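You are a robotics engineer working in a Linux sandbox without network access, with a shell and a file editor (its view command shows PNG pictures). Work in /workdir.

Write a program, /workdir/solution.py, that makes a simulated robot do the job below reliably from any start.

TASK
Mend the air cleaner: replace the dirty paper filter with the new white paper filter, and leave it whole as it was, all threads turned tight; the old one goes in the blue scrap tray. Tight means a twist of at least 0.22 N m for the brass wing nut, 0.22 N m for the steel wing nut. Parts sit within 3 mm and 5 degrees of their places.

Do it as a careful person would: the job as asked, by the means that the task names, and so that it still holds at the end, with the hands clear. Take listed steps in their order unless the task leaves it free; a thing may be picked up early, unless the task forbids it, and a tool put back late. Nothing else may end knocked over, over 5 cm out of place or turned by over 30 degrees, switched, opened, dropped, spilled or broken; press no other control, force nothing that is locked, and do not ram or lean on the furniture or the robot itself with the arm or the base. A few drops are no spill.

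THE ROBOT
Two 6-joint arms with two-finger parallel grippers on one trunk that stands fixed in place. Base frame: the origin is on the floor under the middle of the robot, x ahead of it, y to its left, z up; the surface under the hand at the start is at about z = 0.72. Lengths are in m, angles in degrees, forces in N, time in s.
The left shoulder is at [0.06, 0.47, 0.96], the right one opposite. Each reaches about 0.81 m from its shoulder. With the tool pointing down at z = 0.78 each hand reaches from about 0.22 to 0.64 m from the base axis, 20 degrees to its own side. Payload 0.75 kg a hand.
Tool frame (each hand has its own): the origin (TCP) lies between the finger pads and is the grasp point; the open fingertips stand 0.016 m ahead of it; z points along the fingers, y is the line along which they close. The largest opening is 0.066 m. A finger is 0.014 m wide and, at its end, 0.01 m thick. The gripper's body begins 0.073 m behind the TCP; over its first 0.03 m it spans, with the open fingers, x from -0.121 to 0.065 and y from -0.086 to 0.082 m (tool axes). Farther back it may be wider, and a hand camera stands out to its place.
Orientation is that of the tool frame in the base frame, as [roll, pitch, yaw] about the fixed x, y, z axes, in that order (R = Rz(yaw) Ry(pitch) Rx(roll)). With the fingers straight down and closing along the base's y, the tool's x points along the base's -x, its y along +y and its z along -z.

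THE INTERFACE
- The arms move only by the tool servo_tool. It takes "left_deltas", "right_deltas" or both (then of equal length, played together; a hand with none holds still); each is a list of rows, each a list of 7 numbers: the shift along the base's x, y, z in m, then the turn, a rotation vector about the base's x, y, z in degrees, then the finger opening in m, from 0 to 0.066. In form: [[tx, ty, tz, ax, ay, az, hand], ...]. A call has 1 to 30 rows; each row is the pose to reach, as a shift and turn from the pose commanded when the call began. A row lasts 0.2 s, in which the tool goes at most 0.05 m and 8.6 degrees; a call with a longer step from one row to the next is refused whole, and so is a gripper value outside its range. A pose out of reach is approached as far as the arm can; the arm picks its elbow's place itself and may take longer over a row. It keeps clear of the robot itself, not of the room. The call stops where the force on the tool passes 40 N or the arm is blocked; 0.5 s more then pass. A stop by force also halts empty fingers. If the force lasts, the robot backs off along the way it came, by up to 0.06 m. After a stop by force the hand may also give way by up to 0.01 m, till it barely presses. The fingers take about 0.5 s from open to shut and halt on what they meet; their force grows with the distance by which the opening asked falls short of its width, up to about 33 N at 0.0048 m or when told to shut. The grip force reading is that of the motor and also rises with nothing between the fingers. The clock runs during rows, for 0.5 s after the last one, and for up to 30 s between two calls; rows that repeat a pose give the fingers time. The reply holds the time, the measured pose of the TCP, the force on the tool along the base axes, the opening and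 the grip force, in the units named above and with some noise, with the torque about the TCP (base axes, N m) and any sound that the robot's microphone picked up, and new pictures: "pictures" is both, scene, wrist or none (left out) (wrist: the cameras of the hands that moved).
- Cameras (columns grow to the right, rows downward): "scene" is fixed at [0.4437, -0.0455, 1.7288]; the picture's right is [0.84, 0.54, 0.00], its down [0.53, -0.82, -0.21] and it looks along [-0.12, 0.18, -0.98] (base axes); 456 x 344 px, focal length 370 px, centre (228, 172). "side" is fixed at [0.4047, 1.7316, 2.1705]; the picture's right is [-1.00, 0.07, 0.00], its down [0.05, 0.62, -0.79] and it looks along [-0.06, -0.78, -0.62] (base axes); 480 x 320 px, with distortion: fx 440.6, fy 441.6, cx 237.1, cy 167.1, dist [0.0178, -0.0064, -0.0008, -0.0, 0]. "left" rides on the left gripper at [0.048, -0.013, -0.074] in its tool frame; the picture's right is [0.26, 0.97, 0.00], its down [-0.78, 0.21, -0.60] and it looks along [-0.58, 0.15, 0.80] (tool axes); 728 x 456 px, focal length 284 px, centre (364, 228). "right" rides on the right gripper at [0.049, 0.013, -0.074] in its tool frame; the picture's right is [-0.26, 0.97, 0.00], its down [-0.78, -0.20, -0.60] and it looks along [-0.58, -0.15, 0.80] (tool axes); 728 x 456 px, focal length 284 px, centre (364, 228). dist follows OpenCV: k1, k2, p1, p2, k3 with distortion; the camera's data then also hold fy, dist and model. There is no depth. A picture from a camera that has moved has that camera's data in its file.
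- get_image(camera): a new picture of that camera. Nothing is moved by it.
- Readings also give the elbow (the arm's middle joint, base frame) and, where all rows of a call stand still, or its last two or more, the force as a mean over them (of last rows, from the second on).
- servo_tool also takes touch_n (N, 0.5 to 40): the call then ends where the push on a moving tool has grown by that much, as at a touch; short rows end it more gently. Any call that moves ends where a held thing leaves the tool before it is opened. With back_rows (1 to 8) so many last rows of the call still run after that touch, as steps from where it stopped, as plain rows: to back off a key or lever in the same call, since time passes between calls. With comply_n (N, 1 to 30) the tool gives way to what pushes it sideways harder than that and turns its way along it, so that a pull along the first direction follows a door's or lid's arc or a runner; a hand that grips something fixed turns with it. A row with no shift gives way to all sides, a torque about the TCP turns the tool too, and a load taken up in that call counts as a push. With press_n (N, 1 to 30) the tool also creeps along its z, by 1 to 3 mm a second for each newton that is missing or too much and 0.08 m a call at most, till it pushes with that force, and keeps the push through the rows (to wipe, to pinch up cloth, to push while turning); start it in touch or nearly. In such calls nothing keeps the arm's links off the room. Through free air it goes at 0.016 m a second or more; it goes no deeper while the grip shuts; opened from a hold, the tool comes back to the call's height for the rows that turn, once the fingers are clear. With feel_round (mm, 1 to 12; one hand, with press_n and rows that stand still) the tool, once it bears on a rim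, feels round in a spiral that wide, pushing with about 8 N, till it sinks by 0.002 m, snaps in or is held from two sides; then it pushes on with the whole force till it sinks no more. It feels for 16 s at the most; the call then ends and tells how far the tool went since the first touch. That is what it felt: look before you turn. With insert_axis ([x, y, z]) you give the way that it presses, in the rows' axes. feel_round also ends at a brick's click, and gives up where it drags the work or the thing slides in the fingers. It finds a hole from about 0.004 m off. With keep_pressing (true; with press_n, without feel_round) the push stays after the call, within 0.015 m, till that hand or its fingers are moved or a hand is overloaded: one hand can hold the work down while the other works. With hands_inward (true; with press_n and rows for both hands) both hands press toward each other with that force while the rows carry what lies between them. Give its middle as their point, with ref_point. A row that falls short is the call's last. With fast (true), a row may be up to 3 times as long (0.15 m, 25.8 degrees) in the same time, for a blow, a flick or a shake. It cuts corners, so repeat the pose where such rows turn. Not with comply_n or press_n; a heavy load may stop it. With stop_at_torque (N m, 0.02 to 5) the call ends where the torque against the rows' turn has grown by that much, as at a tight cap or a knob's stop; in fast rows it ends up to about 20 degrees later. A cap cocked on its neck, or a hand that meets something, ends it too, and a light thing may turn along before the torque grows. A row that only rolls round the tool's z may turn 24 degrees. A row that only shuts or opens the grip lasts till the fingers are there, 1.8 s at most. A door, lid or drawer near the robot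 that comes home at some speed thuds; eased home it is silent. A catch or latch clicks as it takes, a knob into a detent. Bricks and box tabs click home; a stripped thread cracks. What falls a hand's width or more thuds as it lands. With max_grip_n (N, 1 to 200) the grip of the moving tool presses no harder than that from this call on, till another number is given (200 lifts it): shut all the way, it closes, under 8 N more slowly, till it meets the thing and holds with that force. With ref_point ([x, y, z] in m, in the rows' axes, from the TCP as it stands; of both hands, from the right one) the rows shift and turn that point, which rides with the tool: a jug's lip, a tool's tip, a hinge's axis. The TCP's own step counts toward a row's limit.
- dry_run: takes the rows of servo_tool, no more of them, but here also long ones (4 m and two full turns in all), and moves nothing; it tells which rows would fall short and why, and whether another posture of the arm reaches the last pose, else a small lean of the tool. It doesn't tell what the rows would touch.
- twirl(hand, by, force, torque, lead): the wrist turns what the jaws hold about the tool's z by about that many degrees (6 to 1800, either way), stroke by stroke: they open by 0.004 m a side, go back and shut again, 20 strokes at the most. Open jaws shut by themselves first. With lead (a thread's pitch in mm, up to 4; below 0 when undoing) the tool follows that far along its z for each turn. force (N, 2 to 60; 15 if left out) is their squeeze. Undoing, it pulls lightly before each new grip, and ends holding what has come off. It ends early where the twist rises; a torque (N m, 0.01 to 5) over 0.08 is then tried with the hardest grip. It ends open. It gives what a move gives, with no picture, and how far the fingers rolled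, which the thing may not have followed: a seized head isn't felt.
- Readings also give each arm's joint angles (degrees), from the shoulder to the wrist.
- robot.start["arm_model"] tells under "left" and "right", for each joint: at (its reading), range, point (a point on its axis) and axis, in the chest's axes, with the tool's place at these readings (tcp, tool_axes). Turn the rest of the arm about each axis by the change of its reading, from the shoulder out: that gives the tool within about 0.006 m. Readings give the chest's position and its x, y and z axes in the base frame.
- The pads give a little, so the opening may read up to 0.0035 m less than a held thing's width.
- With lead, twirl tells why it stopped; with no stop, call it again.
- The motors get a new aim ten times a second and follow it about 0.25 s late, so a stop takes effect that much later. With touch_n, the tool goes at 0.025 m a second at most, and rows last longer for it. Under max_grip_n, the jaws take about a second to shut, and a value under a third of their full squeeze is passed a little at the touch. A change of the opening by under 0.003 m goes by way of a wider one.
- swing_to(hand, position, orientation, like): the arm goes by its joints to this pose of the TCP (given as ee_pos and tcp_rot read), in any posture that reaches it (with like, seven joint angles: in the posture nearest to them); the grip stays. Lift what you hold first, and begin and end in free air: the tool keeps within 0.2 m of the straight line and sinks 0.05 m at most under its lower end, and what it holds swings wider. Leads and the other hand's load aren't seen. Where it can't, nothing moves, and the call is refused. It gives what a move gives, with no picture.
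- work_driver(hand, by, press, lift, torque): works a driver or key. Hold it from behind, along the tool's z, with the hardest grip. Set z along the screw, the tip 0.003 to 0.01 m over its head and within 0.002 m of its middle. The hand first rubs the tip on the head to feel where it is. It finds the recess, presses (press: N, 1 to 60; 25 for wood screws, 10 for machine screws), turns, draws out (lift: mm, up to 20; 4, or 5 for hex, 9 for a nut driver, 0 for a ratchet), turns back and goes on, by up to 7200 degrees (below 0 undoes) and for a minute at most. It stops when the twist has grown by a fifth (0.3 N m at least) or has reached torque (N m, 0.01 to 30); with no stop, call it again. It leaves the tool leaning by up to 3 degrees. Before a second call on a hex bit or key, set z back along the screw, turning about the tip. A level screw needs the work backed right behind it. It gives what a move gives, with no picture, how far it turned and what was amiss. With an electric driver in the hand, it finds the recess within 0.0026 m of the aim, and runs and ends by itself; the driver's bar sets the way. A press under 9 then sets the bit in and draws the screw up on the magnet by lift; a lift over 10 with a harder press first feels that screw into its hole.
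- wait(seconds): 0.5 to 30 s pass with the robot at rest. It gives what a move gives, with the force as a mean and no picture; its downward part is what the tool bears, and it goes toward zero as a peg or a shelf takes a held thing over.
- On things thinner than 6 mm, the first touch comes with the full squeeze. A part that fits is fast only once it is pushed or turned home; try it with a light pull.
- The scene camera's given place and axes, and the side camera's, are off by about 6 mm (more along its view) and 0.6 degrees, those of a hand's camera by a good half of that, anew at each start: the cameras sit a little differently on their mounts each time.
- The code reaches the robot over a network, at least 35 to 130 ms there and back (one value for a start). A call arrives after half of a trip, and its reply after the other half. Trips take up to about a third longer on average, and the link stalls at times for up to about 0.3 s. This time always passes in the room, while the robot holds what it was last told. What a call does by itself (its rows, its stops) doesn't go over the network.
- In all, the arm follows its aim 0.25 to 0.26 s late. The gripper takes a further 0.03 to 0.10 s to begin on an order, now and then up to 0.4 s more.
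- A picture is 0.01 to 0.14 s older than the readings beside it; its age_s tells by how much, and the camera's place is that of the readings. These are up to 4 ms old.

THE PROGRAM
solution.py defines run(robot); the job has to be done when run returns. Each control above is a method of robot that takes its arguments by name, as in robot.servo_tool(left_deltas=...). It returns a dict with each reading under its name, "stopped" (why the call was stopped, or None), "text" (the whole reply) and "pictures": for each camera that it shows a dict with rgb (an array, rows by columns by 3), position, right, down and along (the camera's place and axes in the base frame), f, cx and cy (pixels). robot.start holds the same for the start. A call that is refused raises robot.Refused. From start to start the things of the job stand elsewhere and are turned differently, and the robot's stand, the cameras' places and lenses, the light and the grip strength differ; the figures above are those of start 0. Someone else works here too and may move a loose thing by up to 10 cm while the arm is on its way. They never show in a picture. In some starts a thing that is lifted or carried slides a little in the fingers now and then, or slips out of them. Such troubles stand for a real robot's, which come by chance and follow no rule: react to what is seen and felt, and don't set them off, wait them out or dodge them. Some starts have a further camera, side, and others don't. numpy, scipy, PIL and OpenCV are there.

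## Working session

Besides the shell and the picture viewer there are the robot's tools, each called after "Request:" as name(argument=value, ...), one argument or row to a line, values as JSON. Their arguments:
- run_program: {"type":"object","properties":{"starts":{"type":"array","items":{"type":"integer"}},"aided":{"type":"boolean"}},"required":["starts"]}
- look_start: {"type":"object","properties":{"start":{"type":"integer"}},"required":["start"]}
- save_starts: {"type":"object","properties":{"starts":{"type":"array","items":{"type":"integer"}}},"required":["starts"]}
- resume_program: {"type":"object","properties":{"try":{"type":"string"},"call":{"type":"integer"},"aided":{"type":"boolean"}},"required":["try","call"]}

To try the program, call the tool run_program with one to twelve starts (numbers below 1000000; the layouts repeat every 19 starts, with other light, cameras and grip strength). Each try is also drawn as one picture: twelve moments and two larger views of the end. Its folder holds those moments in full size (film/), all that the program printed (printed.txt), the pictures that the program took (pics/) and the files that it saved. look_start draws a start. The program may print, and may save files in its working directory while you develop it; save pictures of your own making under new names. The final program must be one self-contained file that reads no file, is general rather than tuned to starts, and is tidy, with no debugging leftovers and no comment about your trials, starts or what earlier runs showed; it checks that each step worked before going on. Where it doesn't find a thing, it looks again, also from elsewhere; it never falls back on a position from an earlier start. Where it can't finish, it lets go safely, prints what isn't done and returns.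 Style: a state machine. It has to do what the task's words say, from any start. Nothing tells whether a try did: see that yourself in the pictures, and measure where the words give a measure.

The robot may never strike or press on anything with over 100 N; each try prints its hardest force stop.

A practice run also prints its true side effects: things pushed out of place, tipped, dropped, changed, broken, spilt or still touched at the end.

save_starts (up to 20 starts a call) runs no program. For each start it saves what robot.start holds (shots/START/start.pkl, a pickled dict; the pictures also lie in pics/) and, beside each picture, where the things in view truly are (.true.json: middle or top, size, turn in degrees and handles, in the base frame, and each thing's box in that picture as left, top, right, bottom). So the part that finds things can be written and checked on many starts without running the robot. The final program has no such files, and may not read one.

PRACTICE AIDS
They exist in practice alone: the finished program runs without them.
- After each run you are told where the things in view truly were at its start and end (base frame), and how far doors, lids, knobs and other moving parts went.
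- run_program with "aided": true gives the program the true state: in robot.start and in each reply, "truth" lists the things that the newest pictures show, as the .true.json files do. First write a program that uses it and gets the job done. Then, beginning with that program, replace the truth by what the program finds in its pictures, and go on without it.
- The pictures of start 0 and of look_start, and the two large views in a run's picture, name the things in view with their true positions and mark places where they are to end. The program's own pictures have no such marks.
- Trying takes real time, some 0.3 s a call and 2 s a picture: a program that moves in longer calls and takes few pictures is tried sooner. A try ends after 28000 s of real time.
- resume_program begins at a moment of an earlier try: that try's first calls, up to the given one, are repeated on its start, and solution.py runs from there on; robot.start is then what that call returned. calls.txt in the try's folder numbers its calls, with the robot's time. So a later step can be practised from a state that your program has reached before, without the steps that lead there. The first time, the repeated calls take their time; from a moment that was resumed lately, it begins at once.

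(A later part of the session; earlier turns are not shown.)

```bash
cd /workdir; cat src/c_fingers.py src/d_things.py
```

```text
# ---------------------------------------------------------------- the robot's own fingers

TIP_Z = 0.0163
TIP_NEAR_X, TIP_FAR_X = 0.0072, -0.0026


class Fingers:
    """The fingers' edges that a hand camera sees."""

    def __init__(self, opening):
        self.opening = opening

    def edges(self, eye):
        found = []
        for side in (-1, 1):
            near = np.array([TIP_NEAR_X, side * self.opening / 2, TIP_Z])
            far = np.array([TIP_FAR_X, side * self.opening / 2, TIP_Z])
            found.append(line(0.9 * near + 0.1 * far, 0.1 * near + 0.9 * far, 8))
            back = np.array([-0.361, side * 0.1, -1])
            found.append(line(far + back * 0.002, far + back * 0.04, 16))
            near, back = near + [0, side * 0.0021, 0], np.array([0.2045, side * 0.429, -1])
            found.append(line(near + back * 0.002, near + back * 0.028, 16))
        return found

    def hides(self, points, eye):
        return np.zeros(len(points), bool)


def finger_mask(view, tool, opening):
    """The pixels that the fingers cover, with a small margin."""
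    mask = np.zeros(view.blind.shape, np.uint8)
    for side in (-1, 1):
        corners = np.array([[TIP_NEAR_X, 0, TIP_Z], [TIP_FAR_X, 0, TIP_Z], [TIP_NEAR_X, 0.0021, TIP_Z],
                            [-0.0315, 0.008, -0.064], [0.012, 0, -0.02], [0.0146, 0.0176, -0.02],
                            [0.022, 0.004, -0.025], [0.024, 0.035, -0.032], [0.02, 0.06, -0.05],
                            [0.01, 0.0, -0.06], [0.0, 0.06, -0.06]])
        pixels = view.project(tool.at((corners + [0, opening / 2, 0]) * [1, side, 1]))
        for piece in (pixels[[0, 1, 2, 3, 4, 5, 9]], pixels[3:]):
            cv2.fillConvexPoly(mask, cv2.convexHull(np.clip(piece, -4000, 4000).astype(np.int32)), 1)
    return cv2.dilate(mask, np.ones((5, 5), np.uint8))


def find_fingers(view, tool, opening):
    """Where the fingers show in a hand camera's picture, as the pose of the tool; None if unclear."""
    shape = Shape(("fingers", Fingers(opening)))
    shifts, _ = best_shifts(view, shape, tool, sight_shifts(view, tool.at([0, 0, 0.012]), 0.012, 0.018, 0.0015),
                            blur=1.0)
    eye = tool.inverse().at(view.camera.pos)
    pose, support = fit(view, shape, tool.shifted(shifts[0]), eye, 0.005, 0.3)
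    return pose if support and support["all"] > 0.7 else None


# ---------------------------------------------------------------- the things of the job

BENCH_Z = 0.72
STUD_TOP = 0.181


def wooden(r, g, b):
    return (r > 110) & (r > 0.99 * g) & (r < 1.35 * g) & (r > 1.04 * b) & (g > 0.98 * b) & (g < 1.65 * b)


def grey(r, g, b):
    return np.maximum(r, b) < 1.35 * np.minimum(g, np.minimum(r, b)) + 8


def dark(r, g, b):
    return grey(r, g, b) & (g < 150)


def blue(r, g, b):
    return (b > 1.25 * r + 8) & (b > 1.1 * g)


def orange(r, g, b):
    return (r > 1.5 * g) & (r > 1.6 * b) & (r > 120)


def rusty(r, g, b):
    return (r > 1.18 * g) & (g < 1.3 * b) & (r < 2 * g)


def yellow(r, g, b):
    return (g > 1.4 * b) & (r < 1.5 * g)


@dataclass(eq=False)
class Thing:
    """What a thing looks like. Its origin is the middle of its underside."""
    name: str
    shape: Shape
    radius: float
    height: float
    rings: list  # the solids that look the same however it is turned
    paints: list  # (radius, height, colour, least share) of circles of known colour on or round it
    is_round: bool = True

    def painted(self, view, pose, shifts):
        """For each shift of the pose, whether the colours are right, and by how much."""
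        shares = np.array([view.share(pose.at(circle(radius, z, 16)[0]) + shifts[:, None], colour) - least
                           for radius, z, colour, least in self.paints])
        return shares.min(0) >= 0, shares.mean(0)


@dataclass(eq=False)
class Part(Thing):
    """A loose part of the cleaner. `seat` and `gate` are heights of its origin over the bench."""
    seat: float = 0.0  # where it belongs
    gate: float = 0.0  # where it first fits closely on its way down
    mouth: float = 0.0  # the height on the part of the opening that fits there
    play: float = 0.0  # how far off the middle that opening may be
    pad: float = 0.0  # the height on the part at which the finger pads take it
    width: float = 0.0
    opening: float = 0.066
    squeeze: float = 200.0
    pitch: float = 0.0
    travel: float = 0.0  # the length of thread between resting on the stud and tight


def oblong(x, y):
    return np.array([[1, 1], [-1, 1], [-1, -1], [1, -1]]) * [x, y]


def wing_nut(radius, height, bore):
    wing = Slab([(0.0074, 0.0026), (0.0148, 0.0052), (0.0187, 0.0121), (0.0167, 0.0174), (0.0094, 0.0168),
                 (0.0055, 0.009)], -0.0018, 0.0018)
    upright = turn([np.pi / 2, 0, 0])
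    return Shape(("boss", Tube(radius, 0, height, bore)), ("wings", wing, Pose(rot=upright)),
                 ("wings", wing, Pose(rot=about_z(180) @ upright)))


def paper_filter(name, colour):
    shape = Shape(("sole", Tube(0.029, 0, 0.004, shows="top foot")),
                  ("pleats", Tube(0.0213, 0.004, 0.058, shows="sides")),
                  ("cap", Tube(0.0227, 0.058, 0.06, 0.0046, "top bore")))
    return Part(name, shape, 0.029, 0.06, ["cap"], [(0.014, 0.06, colour, 0.6)],
                seat=0.066, gate=0.124, mouth=0.057, play=0.0024, pad=0.054, width=0.0445, squeeze=16)


BASE = Thing(
    "air cleaner", Shape(("plate", Slab(oblong(0.08, 0.06), 0, 0.0124)),
                         ("flange", Tube(0.0451, 0.062, 0.07, 0.0411, "top bore")),
                         ("floor", Tube(0.0445, 0.062, 0.066, shows="")),
                         ("spigot", Tube(0.011, 0.066, 0.074, shows="top foot")),
                         ("stud", Tube(0.0039, 0.074, 0.137, shows="sides")),
                         ("stud", Tube(0.0029, 0.137, 0.1798, shows="sides")),
                         ("tip", Tube(0.0019, 0.1798, STUD_TOP, shows="top"))),
    0.046, STUD_TOP, ["flange", "tip"], [(0.043, 0.07, grey, 0.5), (0.115, 0, wooden, 0.3)], is_round=False)
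TRAY = Thing(
    "scrap tray", Shape(("walls", Slab(oblong(0.064, 0.054), 0, 0.03))),
    0.075, 0.03, [], [(0.025, 0.015, blue, 0.8), (0.048, 0.02, blue, 0.7), (0.095, 0, wooden, 0.4)], is_round=False)
COVER = Part(
    "cover", Shape(("skirt", Tube(0.0398, 0, 0.076, shows="foot sides")),
                   ("lid", Tube(0.0367, 0.07, 0.087, shows="top")),
                   ("knob", Tube(0.0199, 0.0895, 0.1012, shows="top foot sides")),
                   ("hole", Tube(0.01, 0.1, 0.102, 0.0038, "bore"))),
    0.04, 0.102, ["lid", "knob"], [(0.029, 0.088, dark, 0.7)],
    seat=0.066, gate=0.096, mouth=0.085, play=0.0018, pad=0.1, width=0.0394)
SLEEVE = Part(
    "foam sleeve", Shape(("foam", Tube(0.0289, 0, 0.044, 0.0236, "top foot sides bore depth"))),
    0.029, 0.044, ["foam"], [(0.0263, 0.044, yellow, 0.6)],
    seat=0.07, gate=0.126, play=0.0009, pad=0.036, width=0.057, squeeze=14)
STEEL_NUT = Part(
    "steel wing nut", wing_nut(0.0071, 0.0086, 0.0033), 0.019, 0.018, ["boss"],
    [(0.0052, 0.0086, grey, 0.4), (0.026, 0, wooden, 0.2)], is_round=False,
    seat=0.168, gate=STUD_TOP, play=0.0013, pad=0.0105, width=0.013, opening=0.046, pitch=0.001, travel=0.007)
BRASS_NUT = Part(
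    "brass wing nut", wing_nut(0.0079, 0.0092, 0.0043), 0.019, 0.018, ["boss"],
    [(0.0061, 0.0092, yellow, 0.4), (0.026, 0, wooden, 0.2)], is_round=False,
    seat=0.126, gate=STUD_TOP, play=0.0022, pad=0.0105, width=0.0147, opening=0.046, pitch=0.00125, travel=0.0078)
OLD_FILTER = paper_filter("dirty filter", rusty)
NEW_FILTER = paper_filter("new filter", orange)


def best_yaw(view, shape, pose, shifts, parts=None, step=10):
    """The pose, shifted and turned about its own axis, in which a shape lies best on the picture's edges."""
    tries = []
    for yaw in np.arange(-90, 90, step):
        turned = pose @ Pose(rot=about_z(yaw))
        ranked, scores = best_shifts(view, shape, turned, shifts, parts)
        tries.append((scores[0], turned.shifted(ranked[0])))
    return max(tries, key=lambda entry: entry[0])[1]


def find_standing(view, thing, guess, reach, sink=0.003):
    """Looks for a thing that stands within reach of a guess, its height known to within `sink`.
    Returns its pose, or None."""
    top = np.array([0, 0, thing.height])
    step = 1.5 * np.linalg.norm(guess.at(top) - view.camera.pos) / view.focal[0]
    shifts = grid(span(reach, step), span(reach, step), [0]) @ guess.rot.T
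    shifts = shifts[view.clear(view.project(guess.at(top) + shifts))]
    if len(shifts) == 0:
        return None
    right, scores = thing.painted(view, guess, shifts)
    shifts, scores = shifts[right], 0.3 * scores[right]
    if thing.rings and len(shifts):
        points, along, _ = thing.shape.edges(UP, thing.rings)
        scores += agreement(view, guess.at(points) + shifts[:, None], along[None] @ guess.rot.T, 1.5)
    found = []
    while len(shifts) and len(found) < 6:
        pose = guess.shifted(shifts[np.argmax(scores)])
        others = np.linalg.norm(shifts - shifts[np.argmax(scores)], axis=1) > 0.6 * thing.radius
        shifts, scores = shifts[others], scores[others]
        near = sight_shifts(view, pose.at(top), (2 if thing.rings else 5) * step, 2 * sink, max(sink, 0.003))
        if thing.is_round:
            pose = pose.shifted(best_shifts(view, thing.shape, pose, near)[0][0])
        else:
            pose = best_yaw(view, thing.shape, pose, near)
        pose, support = fit(view, thing.shape, pose, top, (0.01, 0.01, sink), (1.2, 1.2, 8), reaches=(3, 3, 2, 2))
        found.append((support.get("all", 0) * thing.painted(view, pose, np.zeros((1, 3)))[0][0], pose))
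        if found[-1][0] > 0.8:
            break
    support, pose = max(found, key=lambda entry: entry[0], default=(0, None))
    return pose if support > 0.6 else None


def locate(view, shape, guess, pivot, across, tilt, parts=None, rings=None):
    """Finds a shape that is at most `across` m and `tilt` degrees from a guess. Given rings round the pivot, it
    finds those first and then swings the rest into place. Returns the pose and its parts' support."""
    near = sight_shifts(view, guess.at(pivot), across, min(across, 0.03), max(0.002, across / 6))
    pose = guess.shifted(best_shifts(view, shape, guess, near, rings or parts)[0][0])
    if rings:
        pose, _ = fit(view, shape, pose, pivot, 0.01, 0.01, (4, 3), rings)
        pose = best_turn(view, shape, pose, pivot, tilt, parts)
    return fit(view, shape, pose, pivot, across / 2, tilt / 2, (4, 3, 2, 2), parts, prior=guess)
```

```bash
cd /workdir; cat src/f_arm.py src/g_eye.py
```

```text
# ---------------------------------------------------------------- arms

WAIST, SHOULDER, ELBOW, FOREARM, WRIST, ROLL = range(6)
WIDE = 0.066
FINGERS_DOWN = np.diag([-1.0, 1.0, -1.0])
STRETCH = 0.59  # the farthest that a wrist is taken from its shoulder in free moves


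class Trouble(Exception):
    """A step did not do what it should."""


class Link:
    """The robot, with its newest readings."""

    def __init__(self, robot):
        self.robot = robot
        self.readings = dict(robot.start)

    def call(self, name, **arguments):
        try:
            reply = getattr(self.robot, name)(**arguments)
        except self.robot.Refused as refusal:
            raise Trouble(f"the robot refused {name}: {refusal}") from refusal
        self.readings.update(reply)
        return reply


class Chain:
    """An arm's six joints. Angles are in degrees, and a rising roll turns a nut tight."""

    def __init__(self, start, side):
        model = start["arm_model"][side]
        points = np.array([*model["point"], model["tcp"]]) + start["chest position"]
        self.shoulder = points[1]
        self.upper, self.fore, self.hand = np.linalg.norm(points[[3, 5, 7]] - points[[1, 3, 5]], axis=1)
        crank = model["at"][3] - angle_between(points[3] - points[1], points[5] - points[3])
        self.low, self.high = np.array(model["range"])[[0, 1, 3, 4, 5, 6]].T + [0, crank, -crank, 0, 0, 0]

    def forward(self, angles):
        upper = about_z(angles[WAIST]) @ about_y(angles[SHOULDER])
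        fore = upper @ about_y(angles[ELBOW])
        hand = fore @ about_z(angles[FOREARM]) @ about_y(angles[WRIST]) @ about_z(angles[ROLL])
        return Pose(self.shoulder + (self.upper * upper + self.fore * fore + self.hand * hand)[:, 2], hand)

    def inverse(self, pose):
        wrist = self.wrist(pose)
        elbow = np.arccos(np.clip((wrist @ wrist - self.upper ** 2 - self.fore ** 2) / (2 * self.upper * self.fore),
                                  -1, 1))
        shoulder = angle_between(wrist, UP) - bearing([self.upper + self.fore * np.cos(elbow),
                                                       self.fore * np.sin(elbow)])
        hand = (about_z(bearing(wrist)) @ about_y(shoulder + np.degrees(elbow))).T @ pose.rot
        return np.array([bearing(wrist), shoulder, np.degrees(elbow), bearing(hand[:, 2]),
                         angle_between(hand[:, 2], UP), bearing([-hand[2, 0], hand[2, 1]])])

    def wrist(self, pose):
        return pose.pos - self.hand * pose.axis - self.shoulder

    def azimuth(self, point):
        return bearing(point - self.shoulder)

    def reaches(self, pose, stretch=STRETCH):
        if not 0.2 < np.linalg.norm(self.wrist(pose)) <= stretch:
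            return False
        angles = self.inverse(pose)
        return bool(np.all((angles > self.low + 4) & (angles < self.high - 4)))

    def eased(self, pose, stretch=STRETCH):
        """The pose, leant just enough to bring the wrist within reach."""
        hinge = np.radians(unit(np.cross(pose.axis, pose.pos - self.shoulder)))
        for lean in np.arange(0, 60, 0.5):
            leant = Pose(pose.pos, turn(hinge * lean) @ pose.rot)
            if np.linalg.norm(self.wrist(leant)) <= stretch:
                return leant
        return pose


class Arm:
    """One arm. Each joint trails its command by an amount that depends on the way it is going: `lag` holds that
    for both ways and is learnt from the readings. `sag` is the hand's tilt that the readings don't show."""

    def __init__(self, link, side):
        self.link, self.side = link, side
        self.chain = Chain(link.robot.start, side)
        self.lag = np.array([[-0.17, -2.0, -1.0, -0.13, -0.33, -0.25], [0.14, -0.1, 0.0, 0.13, 0.22, 0.22]])
        self.way = np.ones(6, int)
        self.sag = np.zeros(3)
        self.command = self.meant = self.angles
        self.opening = WIDE

    def read(self, name):
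        return self.link.readings[f"{self.side}_{name}"]

    @property
    def angles(self):
        rot = Rotation.from_euler("xyz", self.read("tcp_rot"), degrees=True).as_matrix()
        return self.chain.inverse(Pose(self.read("ee_pos"), rot))

    @property
    def pose(self):
        return self.pose_at(self.angles)

    @property
    def twist(self):
        """The torque with which the hand turns clockwise."""
        return float(-self.pose.axis @ self.read("moment"))

    def sagged(self, pose, share=1.0):
        return Pose(pose.pos, turn(about_z(self.chain.azimuth(pose.pos)) @ self.sag * share) @ pose.rot)

    def pose_at(self, angles):
        return self.sagged(self.chain.forward(angles))

    def level(self, seen_up):
        """Learns the sag from the direction in which an upright thing seems to stand."""
        self.sag = self.sag + about_z(-self.chain.azimuth(self.pose.pos)) @ turn_vector(tilt_onto(seen_up, UP))

    def send(self, rows, **options):
        """Plays rows. Returns whether a stop on torque ended them; any other early end is trouble."""
        reply = self.link.call("servo_tool", **{f"{self.side}_deltas": np.array(rows, float).tolist()},
                               pictures="none", **options)
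        if reply["stopped"] or "as far as the arm can" in reply["text"]:
            self.command = self.meant = self.angles
            if "torque grew" not in str(reply["stopped"]):
                raise Trouble(f"the {self.side} arm stopped: {reply['stopped'] or 'out of reach'}")
        return bool(reply["stopped"])

    def play(self, commands, hold=1):
        commands = list(commands) + [commands[-1]] * hold
        for batch in np.array_split(commands, (len(commands) + 20) // 21):
            first = self.chain.forward(self.command)
            aims = [self.chain.forward(command) for command in batch]
            self.send([[*(aim.pos - first.pos), *np.degrees(turn_vector(aim.rot @ first.rot.T)), self.opening]
                       for aim in aims])
            self.command = batch[-1]

    def follow(self, path, learn=True):
        """Takes the joints along a list of angles."""
        commands, asked = [self.command], np.zeros(6, bool)
        for angles in path:
            going = np.abs(angles - self.meant) > 0.02
            self.way = np.where(going, angles > self.meant, self.way).astype(int)
            self.meant = np.where(going, angles, self.meant)
            asked |= going
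            commands += self.rows_between(commands[-1], np.where(going, angles + self.lag[self.way, range(6)],
                                                                 commands[-1]))
        self.play(commands[1:])
        if learn:
            self.lag[self.way, range(6)] += 0.3 * asked * np.clip(self.meant - self.angles, -1, 1)
            self.lag = np.sort(np.clip(self.lag, -4, 4), axis=0)
            self.meant = self.angles

    def rows_between(self, a, b):
        start, end = self.chain.forward(a), self.chain.forward(b)
        count = int(max(np.linalg.norm(end.pos - start.pos) / 0.047,
                        np.degrees(np.linalg.norm(turn_vector(end.rot @ start.rot.T))) / 8.3)) + 1
        return list(np.linspace(a, b, count + 1)[1:])

    def move(self, *goals, step=0.03, learn=True):
        """Takes the tool along straight lines through the goals."""
        path = [self.meant]
        for goal in goals:
            goal = self.chain.eased(self.sagged(goal, -1), 0.601)
            start, first, last = self.chain.forward(path[-1]), path[-1], self.chain.inverse(goal)
            if not self.chain.reaches(goal, 0.602):
                raise Trouble(f"the {self.side} arm cannot reach {np.round(goal.pos, 3)}")
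            swing = turn_vector(tilt_onto(start.axis, goal.axis))
            count = int(max(np.linalg.norm(goal.pos - start.pos) / step,
                            np.degrees(np.linalg.norm(swing)) / 5, abs(last[ROLL] - first[ROLL]) / 6.5)) + 1
            for share in np.linspace(0, 1, count + 1)[1:]:
                angles = self.chain.inverse(Pose(start.pos + (goal.pos - start.pos) * share,
                                                 turn(swing * share) @ start.rot))
                angles[ROLL] = first[ROLL] + (last[ROLL] - first[ROLL]) * share
                path.append(angles)
        self.follow(path[1:], learn)

    def swing(self, goal):
        """Goes to a pose in free air, after which the command is known exactly."""
        self.link.call("swing_to", hand=self.side, position=goal.pos.tolist(), like=list(self.read("joint angles")),
                       orientation=Rotation.from_matrix(goal.rot).as_euler("xyz", degrees=True).tolist())
        self.command, self.meant = self.chain.inverse(goal), self.angles

    def steps_to(self, point, target):
        """The turns of shoulder, forearm and wrist that bring a point of the tool onto a target close by,
        and how far each of them moves it."""
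        angles = self.angles
        here = self.pose_at(angles).at(point)
        joints = np.eye(6)[[SHOULDER, FOREARM, WRIST]]
        motions = np.array([self.pose_at(angles + 0.1 * joint).at(point) - here for joint in joints]) / 0.1
        steps = np.linalg.solve(motions.T, target - here)
        return joints * steps[:, None], np.abs(steps) * np.linalg.norm(motions, axis=1)

    def trim(self, point, target, across, along=np.inf):
        """Brings a point of the tool onto a target; without `along`, onto the shoulder's arc through it."""
        for _ in range(10):
            steps, sizes = self.steps_to(point, target)
            wrong = sizes > [along, across, across]
            if not wrong.any():
                return
            self.meant = self.angles
            self.follow([self.meant + np.clip(wrong @ steps, -2, 2)])

    def dip(self, point, rise):
        """Raises or lowers a point of the tool a little by the shoulder alone, which cannot stray sideways."""
        self.meant = self.angles
        step = self.steps_to(point, self.pose.at(point) + UP * rise)[0][0]
        self.follow([self.meant + step * share for share in (0.33, 0.67, 1)], learn=False)

    def slide(self, goal, step):
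        """Goes straight to a pose, step by step. Returns False if something stops the tool on the way."""
        start = self.pose_at(self.meant).pos
        way = unit(goal.pos - start)
        for pos in np.linspace(start, goal.pos, int(np.linalg.norm(goal.pos - start) / step) + 2)[1:]:
            self.move(Pose(pos, goal.rot), learn=False)
            if (pos - self.pose.pos) @ way > 0.005:
                return False
        return True

    def relax(self):
        """Stops pushing, wherever the tool is."""
        self.meant = self.angles
        self.play(self.rows_between(self.command, self.meant + self.lag.mean(0)), hold=0)

    def grip(self, opening, force=200.0):
        self.opening = opening
        self.send([[0, 0, 0, 0, 0, 0, opening]] * 2, max_grip_n=force)
        return self.read("width")

    def spin(self, rows, shift=np.zeros(3), **options):
        """Plays rows of (roll, share of the shift, opening). Returns whether a stop on torque ended them."""
        aim = self.chain.forward(self.command)
        roll, share, self.opening = rows[-1]
        if self.send([[*(shift * share), *(aim.axis * roll), opening] for roll, share, opening in rows], **options):
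            return True
        self.command = self.chain.inverse(aim.shifted(shift * share)) + np.eye(6)[ROLL] * roll
        self.meant = self.angles
        return False


PAD = np.array([0, 0, 0.008])  # where the finger pads bear, in the tool's frame


def grasp_pose(point, heading, lean, spin=0.0):
    """The tool with its pads at a point. Its camera looks toward the heading, and a positive lean brings
    the camera over the point."""
    rot = about_z(heading) @ about_y(lean) @ about_z(spin) @ FINGERS_DOWN
    return Pose(point - rot @ PAD, rot)


class Hand(Arm):
    """An arm with its camera, whose place on the hand is measured from where the fingers show,
    and with the part that it holds."""

    def __init__(self, link, side):
        super().__init__(link, side)
        self.outward = 1 if side == "left" else -1
        self.mount = self.pose.inverse() @ View(link.robot.start["pictures"][side]).camera
        self.calibrated = self.levelled = self.resting = False
        self.part = self.hold = None

    def look(self):
        view = View(self.link.call("get_image", camera=self.side)["pictures"][self.side])
        view.camera = self.pose @ self.mount
        if not self.calibrated and self.part is None:
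            fingers = find_fingers(view, self.pose, self.read("width"))
            if fingers is not None:
                self.mount, self.calibrated = fingers.inverse() @ view.camera, True
                view.camera = self.pose @ self.mount
        view.blind = finger_mask(view, self.pose, self.read("width"))
        return view

    @property
    def held(self):
        return self.pose @ self.hold

    @property
    def has_part(self):
        return self.part is not None and -0.004 < self.read("width") - self.part.width < 0.005

    def carrying(self, point, rot):
        """The tool's pose, turned nearly as given, in which the held part stands upright on a point."""
        rot = tilt_onto(rot @ self.hold.axis, UP) @ rot
        return Pose(point - rot @ self.hold.pos, rot)

    def see_hold(self, view):
        """Measures how the part lies in the fingers."""
        part, guess = self.part, self.held
        pivot = UP * part.pad
        if not part.is_round:
            guess = best_yaw(view, part.shape, guess, sight_shifts(view, guess.at(pivot), 0.002, 0.002, 0.002))
        pose, support = locate(view, part.shape, guess, pivot, 0.006, 3 if part.is_round else 1.5)
        if not self.has_part or support.get("all", 0) < 0.45:
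            raise Trouble(f"the {part.name} is not in the fingers as it should be")
        self.hold = self.pose.inverse() @ pose

    def go(self, goal):
        """Goes to a pose by way of a height at which the hand and its load clear everything."""
        here = self.pose
        self.resting = False
        if np.linalg.norm((goal.pos - here.pos)[:2]) < 0.025:
            return self.move(goal)
        height = BENCH_Z + STUD_TOP + 0.025 + (np.linalg.norm(self.hold.pos) if self.part else 0.03)
        corners = [self.chain.eased(pose.shifted(UP * (height - pose.pos[2])))
                   for pose in (here, goal) if pose.pos[2] < height - 0.005]
        return self.move(*corners, goal)

    def rest(self):
        if not self.resting:
            if self.pose.pos[2] < 1.0:
                self.move(self.chain.eased(self.pose.shifted(UP * (1.02 - self.pose.pos[2]))))
            self.swing(Pose([0.28, 0.55 * self.outward, 1.05], FINGERS_DOWN))
            self.resting = True
```

```bash
cd /workdir; cat src/h_world.py src/i_plan.py
```

```text
# ---------------------------------------------------------------- the cleaner and the bench

TAKING_ORDER = (STEEL_NUT, COVER, SLEEVE, BRASS_NUT, OLD_FILTER)
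FITTING_ORDER = (NEW_FILTER, BRASS_NUT, SLEEVE, COVER, STEEL_NUT)


class Cleaner:
    """Where the cleaner stands, and the poses of the parts on it in its own frame."""

    def __init__(self):
        self.pose = None
        self.parts = {part: Pose(UP * part.seat) for part in reversed(TAKING_ORDER)}

    @property
    def showing(self):
        return [part for part in self.parts if COVER not in self.parts or part in (COVER, STEEL_NUT)]

    def shape(self, parts):
        return sum((part.shape.placed(self.parts[part]) for part in parts), Shape())

    @property
    def thing(self):
        """The cleaner as it looks now."""
        top = next((part for part in (COVER, OLD_FILTER, NEW_FILTER) if part in self.parts), None)
        if top is None:
            return BASE
        paints = [(radius, z + top.seat, *rest) for radius, z, *rest in top.paints] + BASE.paints[1:]
        return Thing(BASE.name, BASE.shape + self.shape(self.showing), BASE.radius, top.seat + top.height,
                     top.rings, paints, is_round=False)

    def place_of(self, part):
        return self.pose @ self.parts[part]

    def find(self, view, across, tilt):
        """The cleaner's pose in a hand camera's picture, or None."""
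        thing = self.thing
        firm, top = set(thing.shape.names) - {"wings", "foam"}, UP * thing.height
        for rings in (None, thing.rings) if tilt < 3 else (thing.rings,):
            pose, support = locate(view, thing.shape, self.pose, top, across, max(tilt, 3 * bool(rings)), firm, rings)
            if support.get("all", 0) > 0.6:
                return fit(view.behind(self.shape(self.showing), pose), BASE.shape, pose, top, 0.0006, 0.3, (2, 2))[0]
        return None

    def inspect(self, hand, across=0.015):
        """Measures the cleaner, its parts and the held part in a new picture. Returns the picture if it shows
        the cleaner."""
        view = hand.look()
        if hand.part:
            hand.see_hold(view.behind(self.thing.shape, self.pose))
            view = view.behind(hand.part.shape, hand.held)
        pose = self.find(view, across, 1.5) if hand.levelled else self.find(view, 0.055, 7)
        if pose is None:
            return None
        for part in self.showing:
            self.see_part(view.behind(BASE.shape + self.shape(set(self.showing) - {part}), pose), pose, part)
        seen = hand.pose.inverse() @ pose
        hand.level(pose.axis)
        self.pose, hand.levelled, view.camera = hand.pose @ seen, True, hand.pose @ hand.mount
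        return view

    def see_part(self, view, base, part):
        guess, pivot = base @ self.parts[part], UP * part.pad
        if not part.is_round:
            guess = best_yaw(view, part.shape, guess, span(0.003, 0.001)[:, None] * base.axis, step=6)
        spread = (0.0015, 0.0015, 0.002) if part is SLEEVE else (0.0005, 0.0005, 0.002)
        pose, support = fit(view, part.shape, guess, pivot, spread, (0.3, 0.3, 5), (4, 3, 2, 2))
        if support.get("all", 0) > 0.45:
            self.parts[part] = base.inverse() @ pose


def hand_outline(opening):
    """Points on the low parts of a hand, in the tool's frame."""
    finger = [(x * side, (opening / 2 + out) * flank, z)
              for x, out, z in ((0.007, 0, 0.016), (0.007, 0.01, 0.016), (0.015, 0.02, -0.02), (0.025, 0.037, -0.032),
                                (0.025, 0.06, -0.05)) for side in (-1, 1) for flank in (-1, 1)]
    return np.vstack([finger, grid(np.linspace(-0.121, 0.065, 9), np.linspace(-0.086, 0.086, 9), [-0.063])])


class Bench:
    """A map of the bench: where it is bare, how high the rest may be, and which parts stand on it."""

    CELL = 0.005
    XS, YS = np.arange(0.1, 0.85, CELL), np.arange(-0.8, 0.8, CELL)

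    def __init__(self):
        self.cells = grid(self.XS, self.YS, [BENCH_Z]).reshape(len(self.XS), len(self.YS), 3)
        self.bare = self.blue = np.zeros(self.cells.shape[:2], bool)
        self.heights = self.room = None
        self.standing = {}

    def draw(self, views, cleaner):
        """Makes the map from pictures."""
        self.bare = self.blue = np.zeros_like(self.bare)
        for view in views:
            pixels = view.project(self.cells)
            r, g, b = np.moveaxis(view.sample(pixels), -1, 0)
            seen = view.clear(pixels) & (unit(view.camera.pos - self.cells)[..., 2] > 0.55)
            wood = seen & wooden(r, g, b)
            if wood.any():
                self.bare = self.bare | wood & (g > 0.68 * np.percentile(g[wood], 70))
            self.blue = self.blue | seen & blue(r, g, b)
        self.bare = cv2.medianBlur(self.bare.astype(np.uint8), 3) > 0
        taken = (np.cumsum(self.bare, axis=0) > 0) & ~self.bare
        for part, pose in self.standing.items():
            taken &= self.distance_to(pose.pos) > part.radius + 0.03
        bulky = cv2.morphologyEx((taken & ~self.blue & (self.distance_to(cleaner.pos) > 0.16)).astype(np.uint8),
                                 cv2.MORPH_OPEN, np.ones((17, 17), np.uint8))
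        heights = np.where(bulky, 0.25, np.where(self.blue, 0.038, np.where(taken, 0.055, -0.005)))
        self.heights = cv2.dilate(heights.astype(np.float32), cv2.getStructuringElement(cv2.MORPH_ELLIPSE, (5, 5)))
        self.room = cv2.distanceTransform(self.bare.astype(np.uint8), cv2.DIST_L2, 5) * self.CELL

    def distance_to(self, point):
        return np.linalg.norm(self.cells[..., :2] - point[:2], axis=-1)

    def admits(self, hand, tool, part, cleaner=None):
        """Whether a hand, open for a part, is clear of the robot's deck and the things on the bench in a pose."""
        points = tool.at(hand_outline(part.opening))
        wrist = hand.chain.wrist(tool) + hand.chain.shoulder
        if np.any((points[:, 0] < 0.15) & (points[:, 2] < 0.915)) or (wrist[0] < 0.275 and wrist[2] < 0.98):
            return False
        rows, cols = np.round((points[:, :2] - [self.XS[0], self.YS[0]]) / self.CELL).astype(int).T
        floor = self.heights[rows.clip(0, len(self.XS) - 1), cols.clip(0, len(self.YS) - 1)]
        posts = [(pose, other) for other, pose in self.standing.items() if other is not part]
        for pose, thing in posts + ([(cleaner, BASE)] if cleaner else []):
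            near = np.linalg.norm(points[:, :2] - pose.pos[:2], axis=1) < thing.radius + 0.02
            floor = np.maximum(floor, np.where(near, thing.height + 0.008, -1))
        return bool(np.all(points[:, 2] > BENCH_Z + floor))

    def spots(self, part, cleaner, kept_free):
        """Bare places for a part, best first: near the cleaner, with room round them, and out of the way of
        the points that are kept free."""
        room = self.room.copy()
        for other, pose in self.standing.items():
            if other is not part:
                room = np.minimum(room, self.distance_to(pose.pos) - other.radius - 0.02)
        for point in kept_free[kept_free[:, 2] < BENCH_Z + part.height + 0.01]:
            room = np.minimum(room, self.distance_to(point))
        spare = (room - part.radius)[::3, ::3]
        cost = self.distance_to(cleaner.pos)[::3, ::3] - 4 * np.minimum(spare, 0.05)
        good = spare > 0.014
        return self.cells[::3, ::3][good][np.argsort(cost[good])]


# ---------------------------------------------------------------- choosing a hand and its postures

@dataclass
class Plan:
    """How one hand takes a part between the cleaner and a spot on the bench."""
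    hand: Hand
    lean: float
    heading: float  # at the cleaner
    spot: np.ndarray = None
    spot_heading: float = 0.0


def cleaner_postures(hands, part, cleaner, bench):
    """The ways in which a hand can hold a part from its seat to above the stud, best first."""
    if part.pitch:
        postures, stretch = [(-lean, 0) for lean in (0, 2, 4, 6, 8, 10)], 0.595
    else:
        postures = [(lean, 180 + twist) for lean in (20, 28, 35, 40) for twist in (-25, 25, -45, 45, -65, 65)]
        postures, stretch = postures + [(0, twist) for twist in (0, -30, 30, -60, 60, -90, 90)], STRETCH
    for lean, twist in postures:
        for hand in sorted(hands, key=lambda hand: np.linalg.norm(cleaner.pos - hand.chain.shoulder)):
            heading = hand.chain.azimuth(cleaner.pos) + twist
            low, high = (grasp_pose(cleaner.pos + UP * (z + part.pad), heading, lean)
                         for z in (part.seat, STUD_TOP + (0.004 if part.pitch else 0.012)))
            if all(hand.chain.reaches(pose, stretch) for pose in (low, high)) and \
                    (part.pitch or bench.admits(hand, low, part)):
                yield Plan(hand, lean, heading)


def bench_heading(plan, part, spot, cleaner, bench, yaw=None):
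    """A heading in which the plan's hand can hold a part on a spot, along its wings if their yaw is given."""
    hand, azimuth = plan.hand, plan.hand.chain.azimuth(spot)
    usual = plan.heading - hand.chain.azimuth(cleaner.pos) + azimuth
    headings = usual + span(165, 15) if yaw is None else np.array([yaw, yaw + 180])
    for heading in sorted(headings, key=lambda heading: abs(wrap(heading - usual))):
        low = grasp_pose(spot + UP * part.pad, heading, plan.lean)
        if all(hand.chain.reaches(low.shifted(UP * z), 0.58) for z in (-0.01, 0.06)) and \
                abs(hand.chain.inverse(low)[ROLL]) < 160 and bench.admits(hand, low, part, cleaner):
            return heading
    return None


def make_plan(hands, part, spots, cleaner, bench, yaw=None):
    tried = set()
    for plan in cleaner_postures(hands, part, cleaner, bench):
        if (plan.hand, plan.lean) in tried:
            continue
        tried.add((plan.hand, plan.lean))
        near = np.linalg.norm((spots - plan.hand.chain.shoulder)[:, :2], axis=1) < 0.58 + abs(plan.lean) / 300
        for spot in spots[near][:120]:
            heading = bench_heading(plan, part, spot, cleaner, bench, yaw)
            if heading is not None:
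                plan.spot, plan.spot_heading = spot, heading
                return plan
    raise Trouble(f"no hand can take the {part.name} between the cleaner and the bench")
```

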